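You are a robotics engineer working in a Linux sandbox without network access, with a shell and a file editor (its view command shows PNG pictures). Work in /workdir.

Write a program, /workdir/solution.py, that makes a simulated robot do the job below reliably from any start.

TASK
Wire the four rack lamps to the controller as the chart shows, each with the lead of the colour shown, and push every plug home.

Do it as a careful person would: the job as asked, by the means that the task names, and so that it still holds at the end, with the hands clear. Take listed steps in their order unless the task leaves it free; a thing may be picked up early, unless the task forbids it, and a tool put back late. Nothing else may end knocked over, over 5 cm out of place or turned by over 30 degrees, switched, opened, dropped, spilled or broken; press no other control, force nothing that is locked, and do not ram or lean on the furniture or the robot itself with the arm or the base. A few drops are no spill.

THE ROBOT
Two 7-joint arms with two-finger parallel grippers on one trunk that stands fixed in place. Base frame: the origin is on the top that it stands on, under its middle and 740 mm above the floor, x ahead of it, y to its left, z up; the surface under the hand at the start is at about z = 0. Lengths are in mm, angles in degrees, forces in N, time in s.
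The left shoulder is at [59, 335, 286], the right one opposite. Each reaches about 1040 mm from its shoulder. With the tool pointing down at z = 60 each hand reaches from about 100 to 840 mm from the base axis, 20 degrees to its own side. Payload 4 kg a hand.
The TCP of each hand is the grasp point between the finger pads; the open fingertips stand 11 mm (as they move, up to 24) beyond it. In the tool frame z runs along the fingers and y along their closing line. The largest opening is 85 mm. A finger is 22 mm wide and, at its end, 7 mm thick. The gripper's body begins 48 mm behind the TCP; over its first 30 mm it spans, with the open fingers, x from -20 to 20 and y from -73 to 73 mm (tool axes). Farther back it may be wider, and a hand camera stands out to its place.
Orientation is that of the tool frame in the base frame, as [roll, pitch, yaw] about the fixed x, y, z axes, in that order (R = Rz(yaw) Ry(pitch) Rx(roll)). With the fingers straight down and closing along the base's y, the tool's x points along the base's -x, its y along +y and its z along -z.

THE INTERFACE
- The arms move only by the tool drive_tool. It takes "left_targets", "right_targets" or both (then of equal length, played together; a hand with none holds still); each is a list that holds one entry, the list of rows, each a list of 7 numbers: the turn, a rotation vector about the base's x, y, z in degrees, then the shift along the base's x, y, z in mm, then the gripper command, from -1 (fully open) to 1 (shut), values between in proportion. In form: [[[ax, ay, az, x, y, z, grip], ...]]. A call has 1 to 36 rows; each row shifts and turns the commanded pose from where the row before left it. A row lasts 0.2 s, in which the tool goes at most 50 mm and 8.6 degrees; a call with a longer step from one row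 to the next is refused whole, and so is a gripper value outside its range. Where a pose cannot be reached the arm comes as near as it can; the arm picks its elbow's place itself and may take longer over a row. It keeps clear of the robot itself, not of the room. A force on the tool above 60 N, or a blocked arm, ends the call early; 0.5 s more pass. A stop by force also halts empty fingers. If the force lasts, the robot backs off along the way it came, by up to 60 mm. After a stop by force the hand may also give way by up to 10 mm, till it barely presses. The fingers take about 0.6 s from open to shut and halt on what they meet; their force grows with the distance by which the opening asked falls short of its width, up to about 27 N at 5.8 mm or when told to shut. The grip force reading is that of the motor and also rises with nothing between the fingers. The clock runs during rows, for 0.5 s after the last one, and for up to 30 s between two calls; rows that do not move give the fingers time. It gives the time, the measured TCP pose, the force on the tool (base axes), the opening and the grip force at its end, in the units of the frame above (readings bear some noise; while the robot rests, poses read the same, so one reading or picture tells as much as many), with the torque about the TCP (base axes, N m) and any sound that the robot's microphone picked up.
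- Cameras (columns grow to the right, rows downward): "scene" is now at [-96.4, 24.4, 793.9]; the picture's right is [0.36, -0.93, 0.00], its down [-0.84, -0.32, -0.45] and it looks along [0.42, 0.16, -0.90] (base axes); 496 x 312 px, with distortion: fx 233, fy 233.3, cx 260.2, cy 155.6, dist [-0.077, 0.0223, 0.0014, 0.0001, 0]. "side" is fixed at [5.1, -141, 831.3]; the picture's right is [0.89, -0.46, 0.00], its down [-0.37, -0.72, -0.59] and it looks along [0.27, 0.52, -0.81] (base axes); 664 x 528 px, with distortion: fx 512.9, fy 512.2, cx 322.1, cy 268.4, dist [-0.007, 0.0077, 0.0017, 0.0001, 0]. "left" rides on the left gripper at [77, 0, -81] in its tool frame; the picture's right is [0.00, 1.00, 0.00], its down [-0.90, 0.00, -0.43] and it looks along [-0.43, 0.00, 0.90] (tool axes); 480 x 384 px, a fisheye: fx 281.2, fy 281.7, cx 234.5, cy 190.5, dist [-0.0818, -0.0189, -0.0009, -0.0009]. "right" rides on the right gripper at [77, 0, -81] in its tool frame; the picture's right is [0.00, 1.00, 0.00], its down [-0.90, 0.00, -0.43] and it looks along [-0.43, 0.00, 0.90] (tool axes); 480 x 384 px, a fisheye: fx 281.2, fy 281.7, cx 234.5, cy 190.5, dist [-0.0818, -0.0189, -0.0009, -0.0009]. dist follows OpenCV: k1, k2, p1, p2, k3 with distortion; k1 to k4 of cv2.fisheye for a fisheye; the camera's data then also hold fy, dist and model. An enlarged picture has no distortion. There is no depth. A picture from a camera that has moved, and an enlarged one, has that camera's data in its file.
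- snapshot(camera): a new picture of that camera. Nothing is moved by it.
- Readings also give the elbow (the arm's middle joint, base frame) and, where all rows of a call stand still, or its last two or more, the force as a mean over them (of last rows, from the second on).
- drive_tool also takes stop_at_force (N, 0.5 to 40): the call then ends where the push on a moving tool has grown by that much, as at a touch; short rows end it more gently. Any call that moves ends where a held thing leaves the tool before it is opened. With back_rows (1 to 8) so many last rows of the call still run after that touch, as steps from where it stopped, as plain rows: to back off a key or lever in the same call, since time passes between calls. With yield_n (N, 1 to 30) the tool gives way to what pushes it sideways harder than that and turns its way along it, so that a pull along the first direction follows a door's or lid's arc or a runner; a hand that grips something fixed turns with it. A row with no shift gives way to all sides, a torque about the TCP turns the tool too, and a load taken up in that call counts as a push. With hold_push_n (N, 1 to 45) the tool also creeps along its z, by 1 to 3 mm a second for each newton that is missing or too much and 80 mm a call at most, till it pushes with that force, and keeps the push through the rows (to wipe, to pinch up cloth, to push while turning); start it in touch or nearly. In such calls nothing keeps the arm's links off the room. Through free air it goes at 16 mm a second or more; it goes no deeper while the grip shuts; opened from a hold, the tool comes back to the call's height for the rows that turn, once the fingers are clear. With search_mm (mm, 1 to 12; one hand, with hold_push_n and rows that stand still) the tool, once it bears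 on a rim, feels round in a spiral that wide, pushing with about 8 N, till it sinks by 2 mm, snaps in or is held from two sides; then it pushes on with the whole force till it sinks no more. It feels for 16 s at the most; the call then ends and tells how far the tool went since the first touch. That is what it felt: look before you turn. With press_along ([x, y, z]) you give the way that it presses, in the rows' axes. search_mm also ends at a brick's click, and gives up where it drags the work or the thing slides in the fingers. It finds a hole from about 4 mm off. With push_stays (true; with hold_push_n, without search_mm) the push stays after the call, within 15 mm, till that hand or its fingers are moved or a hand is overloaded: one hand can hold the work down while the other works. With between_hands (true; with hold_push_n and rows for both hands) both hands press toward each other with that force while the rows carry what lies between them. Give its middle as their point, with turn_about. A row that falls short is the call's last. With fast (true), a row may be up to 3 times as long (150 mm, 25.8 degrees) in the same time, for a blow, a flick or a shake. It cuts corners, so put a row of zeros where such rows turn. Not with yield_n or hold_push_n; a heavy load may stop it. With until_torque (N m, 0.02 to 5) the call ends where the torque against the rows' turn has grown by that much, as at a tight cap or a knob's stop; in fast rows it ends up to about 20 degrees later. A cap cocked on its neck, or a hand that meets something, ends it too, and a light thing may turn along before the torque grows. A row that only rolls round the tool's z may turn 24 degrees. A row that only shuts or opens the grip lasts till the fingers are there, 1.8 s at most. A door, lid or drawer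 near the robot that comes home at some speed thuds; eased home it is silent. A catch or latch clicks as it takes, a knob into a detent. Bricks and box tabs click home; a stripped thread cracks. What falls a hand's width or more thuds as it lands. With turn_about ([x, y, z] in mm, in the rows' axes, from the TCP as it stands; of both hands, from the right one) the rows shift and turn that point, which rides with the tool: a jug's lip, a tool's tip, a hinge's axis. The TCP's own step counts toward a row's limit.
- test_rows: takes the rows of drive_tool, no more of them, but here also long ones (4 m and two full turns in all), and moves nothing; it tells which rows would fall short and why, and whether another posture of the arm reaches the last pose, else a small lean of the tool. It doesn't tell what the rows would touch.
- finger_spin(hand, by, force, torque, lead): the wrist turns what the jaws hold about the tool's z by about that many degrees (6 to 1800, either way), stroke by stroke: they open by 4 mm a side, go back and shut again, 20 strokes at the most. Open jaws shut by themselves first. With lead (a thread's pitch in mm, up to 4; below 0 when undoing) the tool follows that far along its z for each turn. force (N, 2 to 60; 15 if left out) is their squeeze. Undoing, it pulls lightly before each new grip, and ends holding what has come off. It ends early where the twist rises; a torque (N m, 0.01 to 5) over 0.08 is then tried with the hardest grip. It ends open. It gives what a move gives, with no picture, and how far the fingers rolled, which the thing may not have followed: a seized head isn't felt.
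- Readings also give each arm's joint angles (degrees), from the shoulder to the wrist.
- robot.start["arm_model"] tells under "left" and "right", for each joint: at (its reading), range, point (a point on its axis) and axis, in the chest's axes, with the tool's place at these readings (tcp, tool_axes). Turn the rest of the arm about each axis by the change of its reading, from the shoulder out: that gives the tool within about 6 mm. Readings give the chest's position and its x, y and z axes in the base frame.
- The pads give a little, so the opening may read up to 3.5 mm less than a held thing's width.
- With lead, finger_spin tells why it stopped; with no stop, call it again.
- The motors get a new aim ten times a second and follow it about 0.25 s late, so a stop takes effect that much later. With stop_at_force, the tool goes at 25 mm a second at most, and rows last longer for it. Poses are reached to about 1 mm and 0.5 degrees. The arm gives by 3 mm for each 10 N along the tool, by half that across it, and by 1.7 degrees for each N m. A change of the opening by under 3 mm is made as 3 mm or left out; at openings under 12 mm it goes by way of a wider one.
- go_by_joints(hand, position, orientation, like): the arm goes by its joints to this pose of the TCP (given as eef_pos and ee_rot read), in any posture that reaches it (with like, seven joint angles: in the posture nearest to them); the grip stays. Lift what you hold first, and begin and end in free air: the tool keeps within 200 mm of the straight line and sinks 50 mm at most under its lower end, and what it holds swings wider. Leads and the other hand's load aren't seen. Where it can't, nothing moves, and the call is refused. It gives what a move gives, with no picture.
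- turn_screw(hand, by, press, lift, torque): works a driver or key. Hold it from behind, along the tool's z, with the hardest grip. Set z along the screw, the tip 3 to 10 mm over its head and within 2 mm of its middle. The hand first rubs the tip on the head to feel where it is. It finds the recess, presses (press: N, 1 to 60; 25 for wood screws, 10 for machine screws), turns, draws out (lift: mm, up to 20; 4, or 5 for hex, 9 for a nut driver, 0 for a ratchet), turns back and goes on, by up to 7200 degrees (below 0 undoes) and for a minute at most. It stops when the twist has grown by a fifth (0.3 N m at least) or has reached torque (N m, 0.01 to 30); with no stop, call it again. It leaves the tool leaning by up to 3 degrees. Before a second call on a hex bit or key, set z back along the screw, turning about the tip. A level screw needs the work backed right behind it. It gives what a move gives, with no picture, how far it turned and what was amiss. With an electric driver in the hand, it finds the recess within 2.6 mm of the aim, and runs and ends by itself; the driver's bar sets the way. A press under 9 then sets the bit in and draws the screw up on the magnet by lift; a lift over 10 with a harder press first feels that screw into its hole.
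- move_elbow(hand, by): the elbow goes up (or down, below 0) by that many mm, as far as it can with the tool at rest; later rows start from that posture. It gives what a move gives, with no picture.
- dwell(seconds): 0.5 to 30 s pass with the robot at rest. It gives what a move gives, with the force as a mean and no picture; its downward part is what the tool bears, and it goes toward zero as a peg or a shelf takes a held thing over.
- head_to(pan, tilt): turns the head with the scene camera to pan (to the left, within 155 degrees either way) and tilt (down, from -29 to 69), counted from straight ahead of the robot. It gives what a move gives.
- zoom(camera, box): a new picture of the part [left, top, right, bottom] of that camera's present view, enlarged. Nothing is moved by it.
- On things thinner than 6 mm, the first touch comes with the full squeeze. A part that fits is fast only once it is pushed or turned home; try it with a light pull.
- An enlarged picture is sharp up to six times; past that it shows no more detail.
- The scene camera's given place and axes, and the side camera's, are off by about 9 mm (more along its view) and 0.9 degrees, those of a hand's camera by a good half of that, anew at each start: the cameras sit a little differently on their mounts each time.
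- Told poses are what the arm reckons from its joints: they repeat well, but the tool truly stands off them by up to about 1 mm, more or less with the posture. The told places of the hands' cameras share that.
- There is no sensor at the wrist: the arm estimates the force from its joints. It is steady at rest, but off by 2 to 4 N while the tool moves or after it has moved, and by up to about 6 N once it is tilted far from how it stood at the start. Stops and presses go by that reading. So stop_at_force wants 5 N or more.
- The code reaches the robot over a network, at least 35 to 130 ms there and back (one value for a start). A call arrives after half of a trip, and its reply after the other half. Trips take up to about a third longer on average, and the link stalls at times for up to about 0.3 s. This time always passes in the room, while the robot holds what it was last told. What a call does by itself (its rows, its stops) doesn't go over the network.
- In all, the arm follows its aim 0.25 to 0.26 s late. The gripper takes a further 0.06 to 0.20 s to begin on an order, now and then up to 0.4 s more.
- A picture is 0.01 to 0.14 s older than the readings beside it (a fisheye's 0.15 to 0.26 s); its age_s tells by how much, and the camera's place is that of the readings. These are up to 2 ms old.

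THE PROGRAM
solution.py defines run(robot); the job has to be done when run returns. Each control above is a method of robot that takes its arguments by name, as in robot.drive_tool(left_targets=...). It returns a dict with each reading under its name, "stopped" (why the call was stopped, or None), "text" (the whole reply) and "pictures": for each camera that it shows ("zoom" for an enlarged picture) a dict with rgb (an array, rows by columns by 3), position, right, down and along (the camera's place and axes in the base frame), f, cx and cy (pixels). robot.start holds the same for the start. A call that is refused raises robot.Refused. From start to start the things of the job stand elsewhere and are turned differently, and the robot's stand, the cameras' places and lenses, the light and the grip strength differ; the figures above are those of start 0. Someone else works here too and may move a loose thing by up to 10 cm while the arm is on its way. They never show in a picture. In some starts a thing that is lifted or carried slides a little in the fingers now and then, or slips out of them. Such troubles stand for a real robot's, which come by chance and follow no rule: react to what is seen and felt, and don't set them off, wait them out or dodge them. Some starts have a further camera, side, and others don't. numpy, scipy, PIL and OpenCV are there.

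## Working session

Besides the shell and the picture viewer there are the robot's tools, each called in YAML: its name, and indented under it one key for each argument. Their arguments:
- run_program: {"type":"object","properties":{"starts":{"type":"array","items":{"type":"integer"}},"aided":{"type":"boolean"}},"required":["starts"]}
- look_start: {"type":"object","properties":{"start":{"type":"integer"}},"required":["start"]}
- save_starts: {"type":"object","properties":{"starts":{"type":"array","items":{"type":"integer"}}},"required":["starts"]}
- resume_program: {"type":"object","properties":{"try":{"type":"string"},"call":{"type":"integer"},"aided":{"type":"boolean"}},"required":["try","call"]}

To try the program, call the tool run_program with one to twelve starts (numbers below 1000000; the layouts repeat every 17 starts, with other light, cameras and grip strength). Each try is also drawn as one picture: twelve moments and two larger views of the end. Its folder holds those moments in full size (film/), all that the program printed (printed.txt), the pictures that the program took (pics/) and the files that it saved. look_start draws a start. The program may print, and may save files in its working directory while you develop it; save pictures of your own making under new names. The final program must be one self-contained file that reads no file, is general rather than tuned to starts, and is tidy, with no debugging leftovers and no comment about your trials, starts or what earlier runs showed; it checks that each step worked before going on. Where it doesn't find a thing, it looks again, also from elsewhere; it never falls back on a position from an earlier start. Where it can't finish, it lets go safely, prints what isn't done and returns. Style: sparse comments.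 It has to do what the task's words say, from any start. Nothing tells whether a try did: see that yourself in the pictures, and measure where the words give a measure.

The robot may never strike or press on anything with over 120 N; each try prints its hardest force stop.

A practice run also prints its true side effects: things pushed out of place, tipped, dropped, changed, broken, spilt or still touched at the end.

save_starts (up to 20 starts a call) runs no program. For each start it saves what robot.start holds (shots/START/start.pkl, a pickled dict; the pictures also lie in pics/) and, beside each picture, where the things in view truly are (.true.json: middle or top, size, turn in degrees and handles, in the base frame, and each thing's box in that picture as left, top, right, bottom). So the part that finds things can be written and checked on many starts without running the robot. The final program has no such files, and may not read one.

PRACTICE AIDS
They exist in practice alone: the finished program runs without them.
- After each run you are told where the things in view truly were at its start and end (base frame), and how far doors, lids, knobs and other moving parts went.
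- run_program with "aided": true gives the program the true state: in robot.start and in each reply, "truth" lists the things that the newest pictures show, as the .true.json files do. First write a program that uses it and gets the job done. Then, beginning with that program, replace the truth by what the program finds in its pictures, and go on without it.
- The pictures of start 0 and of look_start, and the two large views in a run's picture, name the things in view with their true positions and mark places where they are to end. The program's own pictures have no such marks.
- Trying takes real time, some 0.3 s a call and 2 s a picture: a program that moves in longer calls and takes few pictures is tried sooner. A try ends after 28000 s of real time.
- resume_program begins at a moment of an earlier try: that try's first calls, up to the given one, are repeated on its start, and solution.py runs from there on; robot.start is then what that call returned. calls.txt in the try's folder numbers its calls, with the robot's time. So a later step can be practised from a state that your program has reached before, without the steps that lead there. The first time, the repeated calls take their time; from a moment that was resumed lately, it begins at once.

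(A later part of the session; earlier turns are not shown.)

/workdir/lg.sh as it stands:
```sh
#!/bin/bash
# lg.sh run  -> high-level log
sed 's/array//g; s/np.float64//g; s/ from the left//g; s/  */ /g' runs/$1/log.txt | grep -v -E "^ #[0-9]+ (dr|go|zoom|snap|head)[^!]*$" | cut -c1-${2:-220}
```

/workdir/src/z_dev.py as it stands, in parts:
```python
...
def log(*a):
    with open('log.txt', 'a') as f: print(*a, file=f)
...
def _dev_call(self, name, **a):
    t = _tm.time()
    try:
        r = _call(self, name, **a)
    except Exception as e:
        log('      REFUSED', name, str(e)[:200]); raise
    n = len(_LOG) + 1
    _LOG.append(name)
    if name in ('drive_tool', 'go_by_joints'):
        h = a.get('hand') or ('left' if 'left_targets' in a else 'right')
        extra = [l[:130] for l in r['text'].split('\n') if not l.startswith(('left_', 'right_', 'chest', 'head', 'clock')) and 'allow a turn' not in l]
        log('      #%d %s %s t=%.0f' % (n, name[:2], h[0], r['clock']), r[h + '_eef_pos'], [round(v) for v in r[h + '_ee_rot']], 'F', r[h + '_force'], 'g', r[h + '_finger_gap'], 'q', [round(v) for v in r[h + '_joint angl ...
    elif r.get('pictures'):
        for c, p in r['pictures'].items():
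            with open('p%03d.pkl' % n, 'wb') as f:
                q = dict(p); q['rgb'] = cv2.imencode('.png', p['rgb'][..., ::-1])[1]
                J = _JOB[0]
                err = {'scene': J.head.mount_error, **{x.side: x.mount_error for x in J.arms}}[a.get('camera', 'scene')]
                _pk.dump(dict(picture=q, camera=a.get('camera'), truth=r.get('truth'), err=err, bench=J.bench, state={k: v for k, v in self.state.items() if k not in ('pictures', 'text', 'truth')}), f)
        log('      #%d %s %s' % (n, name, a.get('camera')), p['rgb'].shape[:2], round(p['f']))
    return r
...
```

```bash
cd /workdir && ./lg.sh 012_start12 250 | grep -v "push\|locate" | head -150
```

```text
SURVEY [('b', 421.6, 334.9, 44.9), ('r', 420.7, 210.0, 44.9), ('r', 421.3, 76.9, 44.9), ('y', 421.2, 28.9, 44.9), ('b', 421.2, -19.1, 44.9), ('g', 421.1, -67.1, 44.9), ('y', 421.4, -200.1, 44.9), ('g', 421.1, -324.9, 44.9)] [([ 2.8, -5.8, 1.4, 0.2, 0
PLUGS [('r', 204, -69, 72, 0.92), ('r', 244, -81, 72, 0.91), ('y', 244, 109, -64, 0.93), ('y', 212, 96, -88, 0.93), ('b', 371, -68, 64, 0.94), ('b', 408, -88, 64, 0.92), ('g', 330, 88, -80, 0.95), ('g', 365, 106, -64, 0.95)]
LEAD green 1
PLAN green port 4 right cost 2.0 0.0 behind 0.0 held [-5. 0. 22.] open 31 [357. 115. 28. 113. 12. 180.] 
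 grip gap 15.2 32.8 [ 0.2 0. -0.1]
 held [ 0.6 0.4 0.4 -0.1 0. 0. ] 0.97 gap 15.2
 mouth True [0.31 0.31 0.5 ]
 #70 dr r t=111 [398.6, -66.7, 65.9] [-180, 11, -180] F [-13.5, -0.6, 0.4] g 14.8 q [8, 46, -53, 116, 68, 48, 76] !! ['heard: snap']
 check port 4 [ 1.4 0.7 0.1 -0. -0.6 -0. ] 0.9
PLUGS [('r', 204, -69, 72, 0.92), ('r', 244, -81, 72, 0.92), ('y', 239, 103, -72, 0.95), ('y', 213, 96, -88, 0.93), ('b', 408, -89, 64, 0.94), ('b', 371, -68, 64, 0.79), ('g', 401, -46, -32, 0.92)]
PLUGS [('r', 204, -70, 72, 0.92), ('r', 244, -81, 72, 0.91), ('y', 239, 102, -72, 0.94), ('y', 213, 96, -88, 0.92), ('b', 408, -89, 64, 0.93), ('b', 371, -68, 64, 0.79), ('g', 401, -46, -32, 0.93)]
LEAD green 1
PLAN green move right cost 14.2 7.6 behind 38.0 held [ 0. 0. 23.] open 20 [ 364. -21. 28. 154. 15. -171.] [310. -69. -28.]
PLAN green move right cost 7.4 4.3 behind 38.0 held [ 0. 0. 21.] open 20 [358. -23. 26. 150. 15. 180.] [310. -69. -30.]
 grip gap 3.5 33.0 [-0.5 -0.5 0.2]
PLUGS [('r', 243, -82, 72, 0.93), ('r', 204, -70, 72, 0.93), ('y', 236, 128, -56, 0.94), ('y', 210, 103, -88, 0.92), ('g', 305, -101, -32, 0.94)]
PLUGS [('r', 243, -82, 72, 0.93), ('r', 204, -69, 72, 0.93), ('y', 236, 128, -56, 0.94), ('y', 210, 103, -88, 0.92), ('b', 408, -89, 64, 0.94), ('b', 371, -69, 64, 0.79), ('g', 305, -101, -32, 0.94)]
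LEAD green 2
PLAN green lamp 4 right cost 6.0 0.8 behind 0.0 held [-5. 0. 20.] open 31 [299. -98. 27. 148. 6. 180.] 
PLAN green lamp 4 right cost 2.9 0.8 behind 0.0 held [-5. 0. 19.] open 31 [299. -98. 28. 153. -6. 180.] 
 grip gap 15.2 33.0 [ 0.9 0.2 -0.5]
 held [ 0.4 -0.1 0.1 -0. -1.2 0. ] 0.96 gap 14.8
 mouth True [ 0.26 -0.12 0.35]
 #119 dr r t=201 [402.7, -325.3, 62.8] [-180, 4, -180] F [-8.8, 0.3, -2.5] g 14.8 q [-41, 46, -62, 127, 66, 45, 114] !! ['heard: snap']
 check lamp 4 [ 1.1 -0. -0. 0.1 -0.2 0.3] 1.0
PLUGS [('r', 220, -104, 56, 0.85), ('r', 242, -94, 32, 0.72), ('y', 236, 127, -56, 0.94), ('y', 210, 102, -88, 0.92), ('b', 408, -89, 64, 0.94), ('b', 371, -69, 64, 0.78)]
PLUGS [('r', 220, -104, 56, 0.84), ('r', 242, -94, 32, 0.72), ('y', 236, 127, -56, 0.94), ('y', 210, 102, -88, 0.92), ('b', 408, -89, 64, 0.93), ('b', 371, -69, 64, 0.78)]
LEAD blue 1
PLAN blue move left cost 9.7 3.3 behind 38.0 held [ 0. 0. 18.] open 20 [ 354. -102. 24. 60. 0. 180.] [294. -21. 60.]
PLAN blue port 3 left cost 8.0 4.0 behind 0.0 held [-9. 0. 27.] open 31 [ 361. -80. 31. -119. 12. -180.] 
PLAN blue port 3 left cost 2.2 0.3 behind 0.0 held [-9. 0. 23.] open 31 [ 361. -80. 28. -119. 12. 180.] 
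 grip gap 3.2 33.1 [-1.3 -0.7 2.3]
>>> Trying again: the fingers did not close on what they should.
PLUGS [('r', 246, -84, 72, 0.84), ('r', 220, -102, 56, 0.84), ('y', 236, 127, -56, 0.93), ('y', 210, 103, -88, 0.92), ('b', 408, -89, 64, 0.9), ('b', 403, -59, 56, 0.77)]
LEAD red 1
PLAN red port 1 left cost 5.6 3.5 behind 0.0 held [-9. 0. 24.] open 20 [ 210. -111. 30. -124. 6. -180.] 
 grip gap 15.2 33.5 [ 0.5 -0.5 -0.2]
 held [ 1. -0.6 0. 0.2 -0.3 -0. ] 0.84 gap 15.2
 mouth True [ 0.27 -0.13 0.39]
 #166 dr l t=291 [396.7, 77.4, 68.9] [-180, 5, 180] F [-10.1, -0.7, -0.6] g 14.8 q [1, 50, -60, 112, 62, 53, 86] !! ['heard: snap']
 check port 1 [ 1.2 0.1 0.1 0. 0.2 -0.1] 0.96
PLUGS [('r', 370, -56, 0, 0.93), ('y', 236, 127, -56, 0.94), ('y', 210, 102, -88, 0.92), ('b', 408, -89, 64, 0.87), ('b', 396, -82, 176, 0.72)]
PLUGS [('r', 370, -56, 0, 0.93), ('y', 236, 127, -56, 0.94), ('y', 210, 102, -88, 0.92), ('b', 408, -89, 64, 0.88), ('b', 396, -82, 176, 0.72)]
LEAD red 1
PLAN red move left cost 9.1 3.7 behind 50.0 held [ 0. 0. 20.] open 20 [320. -56. 24. 180. 0. 180.] [326. -21. 0.]
PLAN red move left cost 5.7 3.3 behind 38.0 held [ 0. 0. 18.] open 20 [ 328. -55. 24. -178. 0. -180.] [326. -5. 2.]
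 grip gap 2.8 32.4 [-0.1 -0.3 0.3]
PLUGS [('r', 339, -18, 8, 0.75), ('y', 236, 127, -56, 0.94), ('y', 210, 103, -88, 0.92), ('b', 408, -89, 64, 0.89), ('b', 396, -81, 176, 0.71)]
LEAD red 2
PLAN red lamp 2 left cost 2.0 0.0 behind 0.0 held [-5. 0. 22.] open 31 [ 338. -16. 28. -172. 12. -180.] 
 grip gap 14.8 32.6 [ 0.4 -0.5 0.3]
 held [ 0.9 -0.4 -0.1 -0. 0.1 -0. ] 0.96 gap 14.8
 mouth True [0.21 0.08 0.38]
 #211 dr l t=370 [398.0, 210.6, 66.1] [180, 11, 180] F [-9.3, -0.4, 2.3] g 14.8 q [20, 27, -5, 132, 33, 13, 125] !! ['heard: snap']
 check lamp 2 [ 0.8 -0.1 -0.1 0.1 0.2 0.1] 1.0
PLUGS [('y', 215, 129, -88, 0.84), ('y', 236, 127, -72, 0.7), ('b', 408, -89, 64, 0.87), ('b', 400, -60, -168, 0.74)]
PLUGS [('y', 215, 129, -88, 0.84), ('y', 236, 127, -72, 0.7), ('b', 408, -89, 64, 0.88), ('b', 400, -60, -168, 0.74)]
LEAD blue 2
PLAN blue move left cost 12.8 5.5 behind 38.0 held [ 0. 0. 20.] open 20 [ 389. -123. 26. -116. 0. -171.] [262. -85. 64.]
PLAN blue port 3 left cost 27.3 21.7 behind 0.0 held [-12. 0. 31.] open 20 [ 390. -103. 30. -110. 21. -165.] 
PLAN blue port 3 left cost 26.2 22.2 behind 0.0 held [-12. 0. 30.] open 20 [ 390. -103. 30. -109. 21. -165.] 
>>> Trying again: the fingers met something on their way down.
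PLUGS [('y', 215, 129, -88, 0.84), ('y', 229, 130, 24, 0.71), ('b', 408, -89, 64, 0.88), ('b', 399, -60, -168, 0.75)]
PLUGS [('y', 215, 129, -88, 0.84), ('y', 236, 127, -72, 0.7), ('b', 408, -89, 64, 0.88), ('b', 399, -60, -168, 0.74)]
LEAD blue 3
PLAN blue move left cost 12.9 5.5 behind 38.0 held [ 0. 0. 20.] open 20 [ 389. -123. 26. -116. 0. -171.] [262. -85. 64.]
PLAN blue move left cost 8.4 5.5 behind 38.0 held [ 0. -0. 20.] open 20 [ 386. -118. 26. -116. 0. -171.] [262. -85. 64.]
 grip gap 3.5 32.7 [-0.3 -0.4 0.3]
PLUGS [('y', 215, 129, -88, 0.84), ('y', 229, 130, 24, 0.71), ('b', 262, -76, 80, 0.94), ('b', 372, -106, 48, 0.91)]
LEAD blue 4
PLAN blue port 3 left cost 1.6 0.0 behind 0.0 held [-5. 0. 22.] open 31 [ 362. -113. 28. -128. 12. -180.] 
 grip gap 15.2 32.8 [-0.1 0.5 0. ]
 held [ 1. -0.3 0.2 0.2 -0.5 -0. ] 0.87 gap 15.2
 mouth True [-0. 0.18 -0.01]
 #272 dr l t=464 [397.7, -18.6, 65.6] [-180, 11, 180] F [-8.8, 0.4, 1.3] g 15.2 q [36, 40, -23, 105, 40, 38, 95] !! ['heard: snap']
 check port 3 [ 0.8 -0.1 0.1 0. 0.2 -0.3] 0.87
PLUGS [('y', 215, 129, -88, 0.84), ('y', 229, 130, 24, 0.71), ('b', 234, 65, 96, 0.94)]
LEAD blue 1
PLAN blue move left cost 1.2 0.0 behind 0.0 held [-5. 0. 22.] open 31 [232. 56. 28. -82. 12. 180.] [278. 27. 98.]
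 grip gap 15.2 33.0 [-0.4 -0.9 0.7]
PLUGS [('y', 215, 129, -88, 0.84), ('y', 236, 127, -72, 0.7), ('b', 282, 31, 112, 0.92)]
LEAD blue 2
PLAN blue lamp 1 left cost 4.1 1.2 behind 0.0 held [-5. 0. 20.] open 31 [281. 29. 29. -79. -8. 173.] 
PLAN blue lamp 1 left cost 2.5 1.2 behind 0.0 held [-5. 0. 21.] open 31 [281. 29. 29. -79. -7. 173.] 
 grip gap 15.2 32.5 [ 0.1 -0.2 0.4]
 held [ 2. -0.6 1.5 0.2 -1.8 -0. ] 0.94 gap 15.2
 mouth False [0. 0. 0.]
 #314 dr l t=538 [400.6, 335.4, 63.7] [180, 4, 180] F [-8.7, 0.6, -2.1] g 14.8 q [-26, 32, -33, 128, 41, 27, 140] !! ['heard: snap']
 check lamp 1 [ 0. -0. -0. 0.4 0.1 -0.3] 1.0
PLUGS [('y', 240, 135, -72, 0.8), ('y', 222, 140, 176, 0.74)]
PLUGS [('y', 240, 135, -72, 0.8), ('y', 222, 140, 176, 0.74)]
LEAD yellow 1
PLAN yellow move right cost 24.4 13.9 behind 62.0 held [ 0. 0. 21.] open 20 [221. 193. 24. 100. 0. 180.] [262. 11. -80.]
PLAN yellow move right cost 17.4 11.6 behind 50.0 held [ 0. 0. 20.] open 20 [220. 180. 24. 108. 0. 180.] [262. 11. -72.]
 #334 dr r t=562 [222.2, 181.8, 28.2] [179, 0, 108] F [3.2, 1.8, 6.9] g 3.5 q [50, 56, -40, 86, 43, 53, 3] !! ['heard: thud']
 grip gap 3.5 33.2 [-1.5 -2.6 4. ]
 #336 dr r t=573 [245.4, 62.3, 38.6] [180, 0, 108] F [0.2, 0.6, 1.6] g 3.5 q [38, 47, -41, 108, 45, 43, 3] !! ['stops so far: 1, the hardest at 60 N', 'stopped in row 11 (right hand): the force on the tool passed its limit at 60 N (the readings are f
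 #337 dr r t=574 [245.3, 61.3, 38.6] [180, 0, 108] F [-0.4, -0.1, 0.2] g 19.5 q [38, 47, -41, 108, 45, 43, 3] !! ['stops so far: 1, the hardest at 60 N']
 #338 dr r t=576 [245.3, 60.9, 190.4] [180, 0, 108] F [0.1, 0.6, 0.4] g 19.5 q [30, 34, -53, 98, 30, 63, 15] !! ['stops so far: 1, the hardest at 60 N']
PLUGS [('y', 290, 29, -64, 0.95), ('y', 273, 67, -104, 0.74)]
LEAD yellow 2
 #343 dr r t=579 [285.2, 37.9, 94.5] [180, 6, 116] F [-0.7, -0.4, 0.3] g 30.8 q [33, 44, -46, 102, 42, 57, 18] !! ['stops so far: 1, the hardest at 60 N']
PLAN yellow port 2 right cost 3.9 2.0 behind 0.0 held [-5. 0. 20.] open 31 [281. 36. 31. 119. 5. 180.] 
 #345 dr r t=581 [279.7, 37.3, 63.1] [180, 5, 119] F [-0.1, 0.3, -0.8] g 30.8 q [34, 46, -45, 105, 45, 53, 17] !! ['stops so far: 1, the hardest at 60 N']
 #346 dr r t=582 [279.4, 38.6, 63.0] [180, 5, 119] F [-0.2, 0.1, 0.1] g 30.8 q [34, 46, -45, 105, 45, 53, 17] !! ['stops so far: 1, the hardest at 60 N']
 #347 dr r t=584 [281.8, 35.7, 30.9] [180, 5, 119] F [0.0, 1.1, 0.9] g 30.8 q [35, 50, -42, 106, 50, 49, 14] !! ['stops so far: 1, the hardest at 60 N']
 #348 dr r t=586 [281.9, 35.7, 30.8] [180, 5, 119] F [0.4, 0.7, 0.4] g 15.2 q [35, 50, -42, 106, 50, 49, 14] !! ['stops so far: 1, the hardest at 60 N']
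 grip gap 15.2 32.7 [ 0.4 -0.9 -0.5]
 #349 dr r t=593 [372.2, 29.3, 62.6] [-180, 12, -180] F [-0.7, 0.4, -0.1] g 15.2 q [22, 52, -55, 106, 68, 56, 70] !! ['stops so far: 1, the hardest at 60 N']
 #350 dr r t=595 [375.6, 28.6, 62.6] [-180, 12, -180] F [-1.1, -0.6, 0.3] g 15.2 q [21, 52, -55, 106, 68, 56, 70] !! ['stops so far: 1, the hardest at 60 N']
 held [ 0.3 0.2 0. -0.1 1.4 -0. ] 0.74 gap 15.2
 mouth True [0.19 0.4 0.33]
 #352 dr r t=596 [382.6, 29.5, 63.3] [-180, 13, -180] F [-1.2, -0.2, -1.1] g 15.2 q [22, 51, -54, 106, 69, 56, 69] !! ['stops so far: 1, the hardest at 60 N']
 #353 dr r t=597 [382.4, 29.1, 62.0] [180, 13, -180] F [-1.7, 0.1, -0.1] g 15.2 q [22, 51, -54, 106, 69, 55, 69] !! ['stops so far: 1, the hardest at 60 N']
 #354 dr r t=599 [388.3, 28.2, 62.3] [180, 13, -180] F [-1.3, -0.7, -1.4] g 15.2 q [21, 52, -55, 106, 70, 56, 70] !! ['stops so far: 1, the hardest at 60 N']
 #355 dr r t=600 [390.6, 29.1, 62.7] [180, 13, -180] F [-4.6, -0.3, 1.6] g 15.2 q [20, 52, -55, 105, 69, 56, 70] !! ['stops so far: 1, the hardest at 60 N']
 #356 dr r t=602 [394.1, 29.0, 63.1] [180, 13, 180] F [-4.8, 1.1, 0.3] g 14.8 q [20, 52, -54, 104, 69, 56, 71] !! ['stops so far: 1, the hardest at 60 N']
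 #357 dr r t=604 [395.6, 29.3, 62.9] [180, 13, -180] F [-9.4, -0.5, 1.1] g 14.8 q [20, 52, -54, 104, 68, 56, 72] !! ['stops so far: 1, the hardest at 60 N']
 #358 dr r t=605 [399.3, 29.3, 62.7] [180, 13, -180] F [-9.3, -0.7, 1.5] g 15.2 q [20, 52, -54, 104, 68, 56, 73] !! ['heard: snap', 'stops so far: 1, the hardest at 60 N']
 #359 dr r t=606 [399.3, 29.3, 62.6] [180, 13, -180] F [-3.8, 0.4, -0.1] g 15.2 q [20, 52, -54, 104, 68, 56, 73] !! ['stops so far: 1, the hardest at 60 N']
 #360 dr r t=608 [401.1, 28.4, 62.3] [180, 14, -180] F [-0.8, 1.1, -0.6] g 30.8 q [20, 52, -53, 104, 69, 56, 72] !! ['stops so far: 1, the hardest at 60 N']
 #361 dr r t=609 [391.9, 28.7, 101.5] [180, 14, -180] F [-0.8, 0.2, -1.9] g 30.8 q [19, 48, -57, 103, 64, 59, 75] !! ['stops so far: 1, the hardest at 60 N']
 check port 2 [ 0.2 0.5 0.1 -0. 0.3 0.1] 0.73
 #363 dr r t=611 [390.1, 28.9, 189.8] [180, 14, -180] F [-0.3, -0.2, -0.1] g 30.8 q [16, 41, -64, 97, 54, 68, 84] !! ['stops so far: 1, the hardest at 60 N']
PLUGS [('y', 289, 114, -120, 0.84)]
LEAD yellow 1
 #368 dr r t=618 [294.5, 121.8, 94.3] [180, 6, 60] F [-0.1, 0.6, -0.5] g 30.8 q [44, 49, -34, 82, 27, 64, -23] !! ['stops so far: 1, the hardest at 60 N']
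PLAN yellow move right cost 4.9 2.7 behind 0.0 held [-5. 0. 24.] open 31 [292. 124. 32. 57. 20. 180.] [ 230. 43. -123.]
 #370 dr r t=620 [297.5, 132.5, 61.2] [180, 20, 57] F [-2.0, 0.2, 2.2] g 30.8 q [48, 62, -32, 62, 24, 83, -21] !! ['stops so far: 1, the hardest at 60 N']
 #371 dr r t=621 [298.6, 133.5, 61.3] [180, 21, 57] F [-1.5, -0.1, 0.5] g 30.8 q [48, 62, -32, 61, 23, 84, -20] !! ['stops so far: 1, the hardest at 60 N']
 #372 dr r t=623 [292.2, 124.8, 32.2] [180, 21, 57] F [-1.4, 0.1, 0.8] g 30.8 q [48, 64, -31, 65, 24, 79, -21] !! ['stops so far: 1, the hardest at 60 N']
 #373 dr r t=624 [292.2, 124.8, 32.1] [180, 21, 57] F [-1.5, 0.1, 0.8] g 14.8 q [48, 64, -31, 65, 24, 79, -21] !! ['stops so far: 1, the hardest at 60 N']
 grip gap 14.8 32.6 [-0.3 -0.4 0.6]
 #374 dr r t=631 [234.8, 50.7, 86.5] [-180, 0, 57] F [2.7, 6.5, -1.3] g 14.8 q [42, 37, -33, 109, 29, 42, -35] !! ['stops so far: 1, the hardest at 60 N']
 #375 dr r t=634 [236.5, 52.3, 32.5] [180, 12, 56] F [0.2, 0.8, 0.0] g 14.8 q [44, 50, -33, 97, 27, 54, -32] !! ['stops so far: 1, the hardest at 60 N']
 #376 dr r t=635 [236.4, 52.2, 32.3] [180, 12, 56] F [-0.3, 0.3, -0.1] g 26.0 q [44, 50, -33, 97, 27, 54, -32] !! ['heard: pop', 'stops so far: 1, the hardest at 60 N']
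 #377 dr r t=637 [242.8, 60.3, 190.0] [180, 12, 56] F [-1.1, -0.2, -0.4] g 26.0 q [40, 38, -39, 86, 19, 76, -26] !! ['stops so far: 1, the hardest at 60 N']
PLUGS [('y', 243, 22, -136, 0.94)]
LEAD yellow 2
 #382 dr r t=642 [251.8, 29.6, 91.8] [-180, 6, 44] F [-1.4, 0.9, -0.7] g 30.8 q [39, 38, -32, 105, 22, 50, -38] !! ['stops so far: 1, the hardest at 60 N']
PLAN yellow move right cost 1.8 0.3 behind 0.0 held [-9. 0. 20.] open 31 [240. 18. 28. 54. 5. 180.] [ 198. -37. -126.]
 #384 dr r t=644 [242.2, 19.8, 60.3] [-180, 5, 53] F [-1.2, 0.5, -0.6] g 30.8 q [40, 40, -32, 109, 28, 44, -35] !! ['stops so far: 1, the hardest at 60 N']
 #385 dr r t=646 [241.0, 17.2, 28.2] [180, 5, 53] F [-0.7, 0.4, -0.2] g 30.8 q [42, 43, -29, 111, 31, 38, -37] !! ['stops so far: 1, the hardest at 60 N']
 #386 dr r t=648 [241.1, 17.3, 28.1] [180, 5, 53] F [-0.6, 0.2, 0.1] g 15.2 q [42, 43, -29, 111, 31, 38, -37] !! ['stops so far: 1, the hardest at 60 N']
 grip gap 15.2 32.7 [-0.5 -0.9 -0.1]
 #387 dr r t=653 [204.2, -30.6, 79.7] [-180, 0, 53] F [0.0, 0.9, -0.8] g 14.8 q [40, 30, -32, 125, 30, 32, -41] !! ['stops so far: 1, the hardest at 60 N']
 #388 dr r t=656 [206.8, -26.8, 26.1] [180, 12, 53] F [-0.6, -0.7, 2.0] g 14.8 q [41, 44, -31, 115, 28, 41, -37] !! ['stops so far: 1, the hardest at 60 N']
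 #389 dr r t=657 [206.8, -26.8, 26.1] [180, 12, 53] F [-1.0, -0.8, 1.7] g 26.0 q [41, 44, -31, 115, 28, 41, -37] !! ['stops so far: 1, the hardest at 60 N']
 #390 dr r t=659 [212.4, -18.6, 190.0] [180, 12, 53] F [-0.3, 0.5, -0.9] g 26.0 q [32, 28, -42, 103, 16, 68, -27] !! ['stops so far: 1, the hardest at 60 N']
PLUGS [('y', 210, -44, -136, 0.93)]
```

```bash
cd /workdir && cat > lg.sh <<'E'
#!/bin/bash
# lg.sh run  -> high-level log
sed -E "s/array//g; s/np.float64//g; s/ from the left//g; s/(, )?'stops so far[^']*'//; s/!! \[\]//; s/  +/ /g; s/the force on the tool changed by as much as was asked.*/SOFTSTOP/; s/ q \[[^]]*\]//" runs/$1/log.txt | grep -v -E "^ #[0-9]+ (dr|go|zoom|snap|head)[^!]*$" | grep -v -E "^ (push|mouth|locate)" | cut -c1-${2:-220}
E
sed -i "s/ and 'allow a turn' not in l\]/ and 'allow a turn' not in l and 'stops so far' not in l]/" src/z_dev.py
./lg.sh 012_start12 200 | tail -n +107; grep -n "#33[3-6] " runs/012_start12/log.txt | cut -c1-500
```

```text
 grip gap 15.2 32.7 [-0.5 -0.9 -0.1]
PLUGS [('y', 210, -44, -136, 0.93)]
LEAD yellow 3
PLAN yellow move right cost 4.6 3.1 behind 0.0 held [-9. 0. 25.] open 31 [216. -39. 31. 52. 11. 180.] [ 230. -101. -128.]
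 #400 dr r t=670 [216.7, -38.7, 33.0] [180, 11, 51] F [-0.3, 0.7, 1.6] g 14.8 !! [, 'stopped in row 1 (right hand): the force on the tool passed its limit at 60 N (the readings are from after the stop
 grip gap 14.8 0.0 [ 0.1 -0.3 2. ]
>>> Trying again: the lead slipped out of the fingers.
PLUGS [('y', 232, -66, -112, 0.78)]
PLUGS [('y', 232, -66, -112, 0.78)]
LEAD yellow 4
PLAN yellow move right cost 9.3 2.5 behind 0.0 held [17. 0. 17.] open 31 [227. -78. 28. 68. 12. 180.] [ 150. -53. -112.]
PLAN yellow move right cost 5.3 0.8 behind 0.0 held [-9. 0. 24.] open 31 [234. -51. 31. 65. 9. 180.] [ 182. -117. -115.]
PLAN yellow move right cost 3.5 0.5 behind 0.0 held [-9. 0. 23.] open 31 [234. -51. 31. 65. 9. 180.] [ 182. -117. -115.]
 grip gap 14.8 33.2 [ 0.2 -0.1 -0. ]
PLUGS [('y', 189, -139, -152, 0.93)]
LEAD yellow 5
PLAN yellow move left cost 7.4 4.8 behind 38.0 held [ 0. 0. 18.] open 11 [ 216. -135. 24. 35. 0. 180.] [ 150. -101. -145.]
 grip gap 2.8 33.0 [-0.4 0. 0.1]
PLUGS [('y', 152, -103, -144, 0.88)]
LEAD yellow 6
PLAN yellow lamp 3 left cost 4.6 2.4 behind 0.0 held [-5. 0. 24.] open 31 [159. -96. 31. 33. 11. 180.] 
 grip gap 15.2 32.4 [-0.3 -0.5 0.6]
 held [ 2.5 -0.2 1.4 -0.1 -2.6 0. ] 0.77 gap 15.2
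 #460 dr l t=785 [395.4, -200.4, 67.9] [-180, 8, -180] F [-10.4, -0.9, 1.8] g 14.8 !! ['heard: snap']
 check lamp 3 [ 0.2 -0.6 0. 0.1 -1.1 -0.3] 1.0
 check lamp 4 [ 0.7 0.5 -0.1 -0.3 -0.4 0.2] 1.0
 check lamp 3 [ 0.1 0.1 0. 0.1 -0.9 -0.2] 1.0
 check port 4 [-0.2 0.9 0. -0.1 0.2 -0.4] 1.0
 check port 3 [-1.4 -1.4 0. 5. 0.9 -0.2] 0.99
 check port 2 [-0.1 -0.7 0.1 3.5 1.3 0.2] 0.98
 check port 1 [ 1.2 0.2 0.1 0.1 -0.1 0.1] 0.93
 check lamp 2 [ 1.3 -0.2 -0. 1.7 -0.2 0.1] 1.0
 check lamp 1 [ 0. 0. 0. -0. 0. -0.] 0.0
PLUGS [('b', 91, -70, 144, 0.93)]
LEAD blue 1
PLAN blue lamp 1 left cost 6.2 1.4 behind 0.0 held [-5. 0. 23.] open 31 [ 96. -72. 29. -39. 6. 173.] 
 grip gap 15.2 32.5 [-0.1 0.2 0.3]
 held [ 1.2 -0.4 0.3 0.3 0.3 -0. ] 0.94 gap 15.2
 #517 dr l t=910 [398.9, 335.9, 66.5] [180, 6, 180] F [-11.4, -0.4, 1.1] g 14.8 !! ['heard: snap']
 check lamp 1 [-0.3 0.2 -0. 0.1 -0.2 -0.7] 1.0
 check lamp 4 [ 0.9 0.1 -0.1 -0.3 -0.3 0.2] 1.0
 check lamp 3 [ 0.3 0.2 0. -0.3 -0.7 -0.2] 1.0
 check port 4 [-0.1 0.8 0. 0. 0.3 -0.5] 1.0
 check port 3 [-1.5 -1.3 0. 4.4 0.9 -0.2] 1.0
 check port 2 [-0.2 -0.9 0.1 3.1 1. 0.2] 1.0
 check port 1 [1.2 0.3 0.1 0. 0.1 0.1] 0.93
 check lamp 2 [ 1.6 -0.4 -0. 1.6 -0.2 0.1] 1.0
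 check lamp 1 [ 0.1 0.5 -0. 0.2 -0.6 -0.6] 1.0
474:      #333 dr r t=561 [219.8, 181.0, 27.8] [180, 0, 108] F [-0.2, -0.5, 6.5] g 20.0 q [50, 57, -41, 86, 43, 54, 3] 
475:      #334 dr r t=562 [222.2, 181.8, 28.2] [179, 0, 108] F [3.2, 1.8, 6.9] g 3.5 q [50, 56, -40, 86, 43, 53, 3] !! ['heard: thud']
477:      #335 dr r t=570 [245.7, 60.6, 84.3] [180, 0, 108] F [1.3, 3.3, -1.7] g 3.5 q [35, 43, -46, 106, 41, 49, 6] 
478:      #336 dr r t=573 [245.4, 62.3, 38.6] [180, 0, 108] F [0.2, 0.6, 1.6] g 3.5 q [38, 47, -41, 108, 45, 43, 3] !! ['stops so far: 1, the hardest at 60 N', 'stopped in row 11 (right hand): the force on the tool passed its limit at 60 N (the readings are from after the stop); the command']
```

```bash
cd /workdir && ./lg.sh 012_start4 200 | tail -n 50
```

```text
>>> Trying again: the blue lead cannot be taken anywhere.
PLUGS [('b', 422, 456, -160, 0.7)]
LEAD blue 32
>>> Trying again: the blue lead cannot be taken anywhere.
PLUGS [('b', 422, 456, -160, 0.7)]
LEAD blue 33
>>> Trying again: the blue lead cannot be taken anywhere.
PLUGS [('b', 422, 456, -160, 0.7)]
LEAD blue 34
>>> Trying again: the blue lead cannot be taken anywhere.
PLUGS [('b', 422, 456, -160, 0.7)]
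LEAD blue 35
>>> Trying again: the blue lead cannot be taken anywhere.
PLUGS [('b', 422, 456, -160, 0.7)]
LEAD blue 36
>>> Trying again: the blue lead cannot be taken anywhere.
PLUGS [('b', 422, 456, -160, 0.7)]
LEAD blue 37
>>> Trying again: the blue lead cannot be taken anywhere.
PLUGS [('b', 422, 456, -160, 0.7)]
LEAD blue 38
>>> Trying again: the blue lead cannot be taken anywhere.
PLUGS [('b', 422, 456, -160, 0.71)]
LEAD blue 39
>>> Trying again: the blue lead cannot be taken anywhere.
PLUGS [('b', 422, 456, -160, 0.7)]
LEAD blue 40
>>> Trying again: the blue lead cannot be taken anywhere.
PLUGS [('b', 422, 456, -160, 0.7)]
LEAD blue 41
>>> Trying again: the blue lead cannot be taken anywhere.
PLUGS [('b', 422, 456, -160, 0.7)]
LEAD blue 42
>>> Trying again: the blue lead cannot be taken anywhere.
PLUGS [('b', 422, 456, -160, 0.7)]
LEAD blue 43
>>> Trying again: the blue lead cannot be taken anywhere.
PLUGS [('b', 422, 456, -160, 0.7)]
LEAD blue 44
>>> Trying again: the blue lead cannot be taken anywhere.
PLUGS [('b', 422, 456, -160, 0.71)]
LEAD blue 45
>>> Trying again: the blue lead cannot be taken anywhere.
PLUGS [('b', 422, 456, -160, 0.7)]
LEAD blue 46
>>> Trying again: the blue lead cannot be taken anywhere.
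PLUGS [('b', 422, 456, -160, 0.7)]
LEAD blue 47
>>> Trying again: the blue lead cannot be taken anywhere.
>>> Not done: no blue plug is home in lamp 1.
```

```bash
cd /workdir && ./lg.sh 012_start4 200 | sed -n '108,135p'; ls runs/012_start4 | head -20; ls runs/012_start4/film
```

```text
 check lamp 1 [-2. -0.4 -0. 1.1 -0.4 -0.1] 1.0
 grip gap 15.2 43.1 [-0.2 0.7 0.1]
 #416 dr l t=752 [374.4, 436.6, 65.4] [-180, 8, 180] F [2.0, -0.5, 0.7] g 15.2 !! ['heard: pop']
 held [-0. 0.7 -0.3 -0.1 -0.4 -0. ] 0.84 gap 15.2
 #423 dr l t=761 [395.8, 435.1, 65.5] [-180, 7, -180] F [-6.0, 0.1, 4.2] g 14.8 !! ['heard: snap']
 check lamp 1 [-3.2 -0.4 -0. 0.2 -0.3 -0.2] 1.0
 grip gap 15.2 42.7 [ 0.7 0.7 -0.7]
 #432 dr l t=773 [376.0, 436.7, 63.9] [-180, 8, 180] F [2.2, -0.4, 2.0] g 15.2 !! ['heard: pop']
 held [-0. 0.6 -0.1 -0. 0.7 -0. ] 0.91 gap 15.2
 #439 dr l t=782 [395.6, 435.2, 64.4] [-180, 8, -180] F [-5.8, -1.0, 2.5] g 14.8 !! ['heard: snap']
 check lamp 1 [-3.7 -0.4 -0. 0.1 -0.8 -0.2] 1.0
PLUGS [('b', 422, 460, 160, 0.7)]
PLUGS [('b', 422, 456, -160, 0.71)]
LEAD blue 1
>>> Trying again: the blue lead cannot be taken anywhere.
PLUGS [('b', 422, 456, -160, 0.7)]
LEAD blue 2
>>> Trying again: the blue lead cannot be taken anywhere.
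PLUGS [('b', 422, 456, -160, 0.7)]
LEAD blue 3
>>> Trying again: the blue lead cannot be taken anywhere.
PLUGS [('b', 422, 456, -160, 0.7)]
LEAD blue 4
>>> Trying again: the blue lead cannot be taken anywhere.
PLUGS [('b', 422, 456, -160, 0.7)]
LEAD blue 5
>>> Trying again: the blue lead cannot be taken anywhere.
PLUGS [('b', 422, 456, -160, 0.7)]
calls.txt
film
film.png
log.txt
p004.pkl
p006.pkl
p008.pkl
p010.pkl
p012.pkl
p016.pkl
p018.pkl
p020.pkl
p022.pkl
p026.pkl
p028.pkl
p030.pkl
p034.pkl
p036.pkl
p039.pkl
p041.pkl
00_0s.png
01_39s.png
02_78s.png
03_107s.png
04_149s.png
05_192s.png
06_273s.png
07_344s.png
08_435s.png
09_553s.png
10_758s.png
11_844s.png
```

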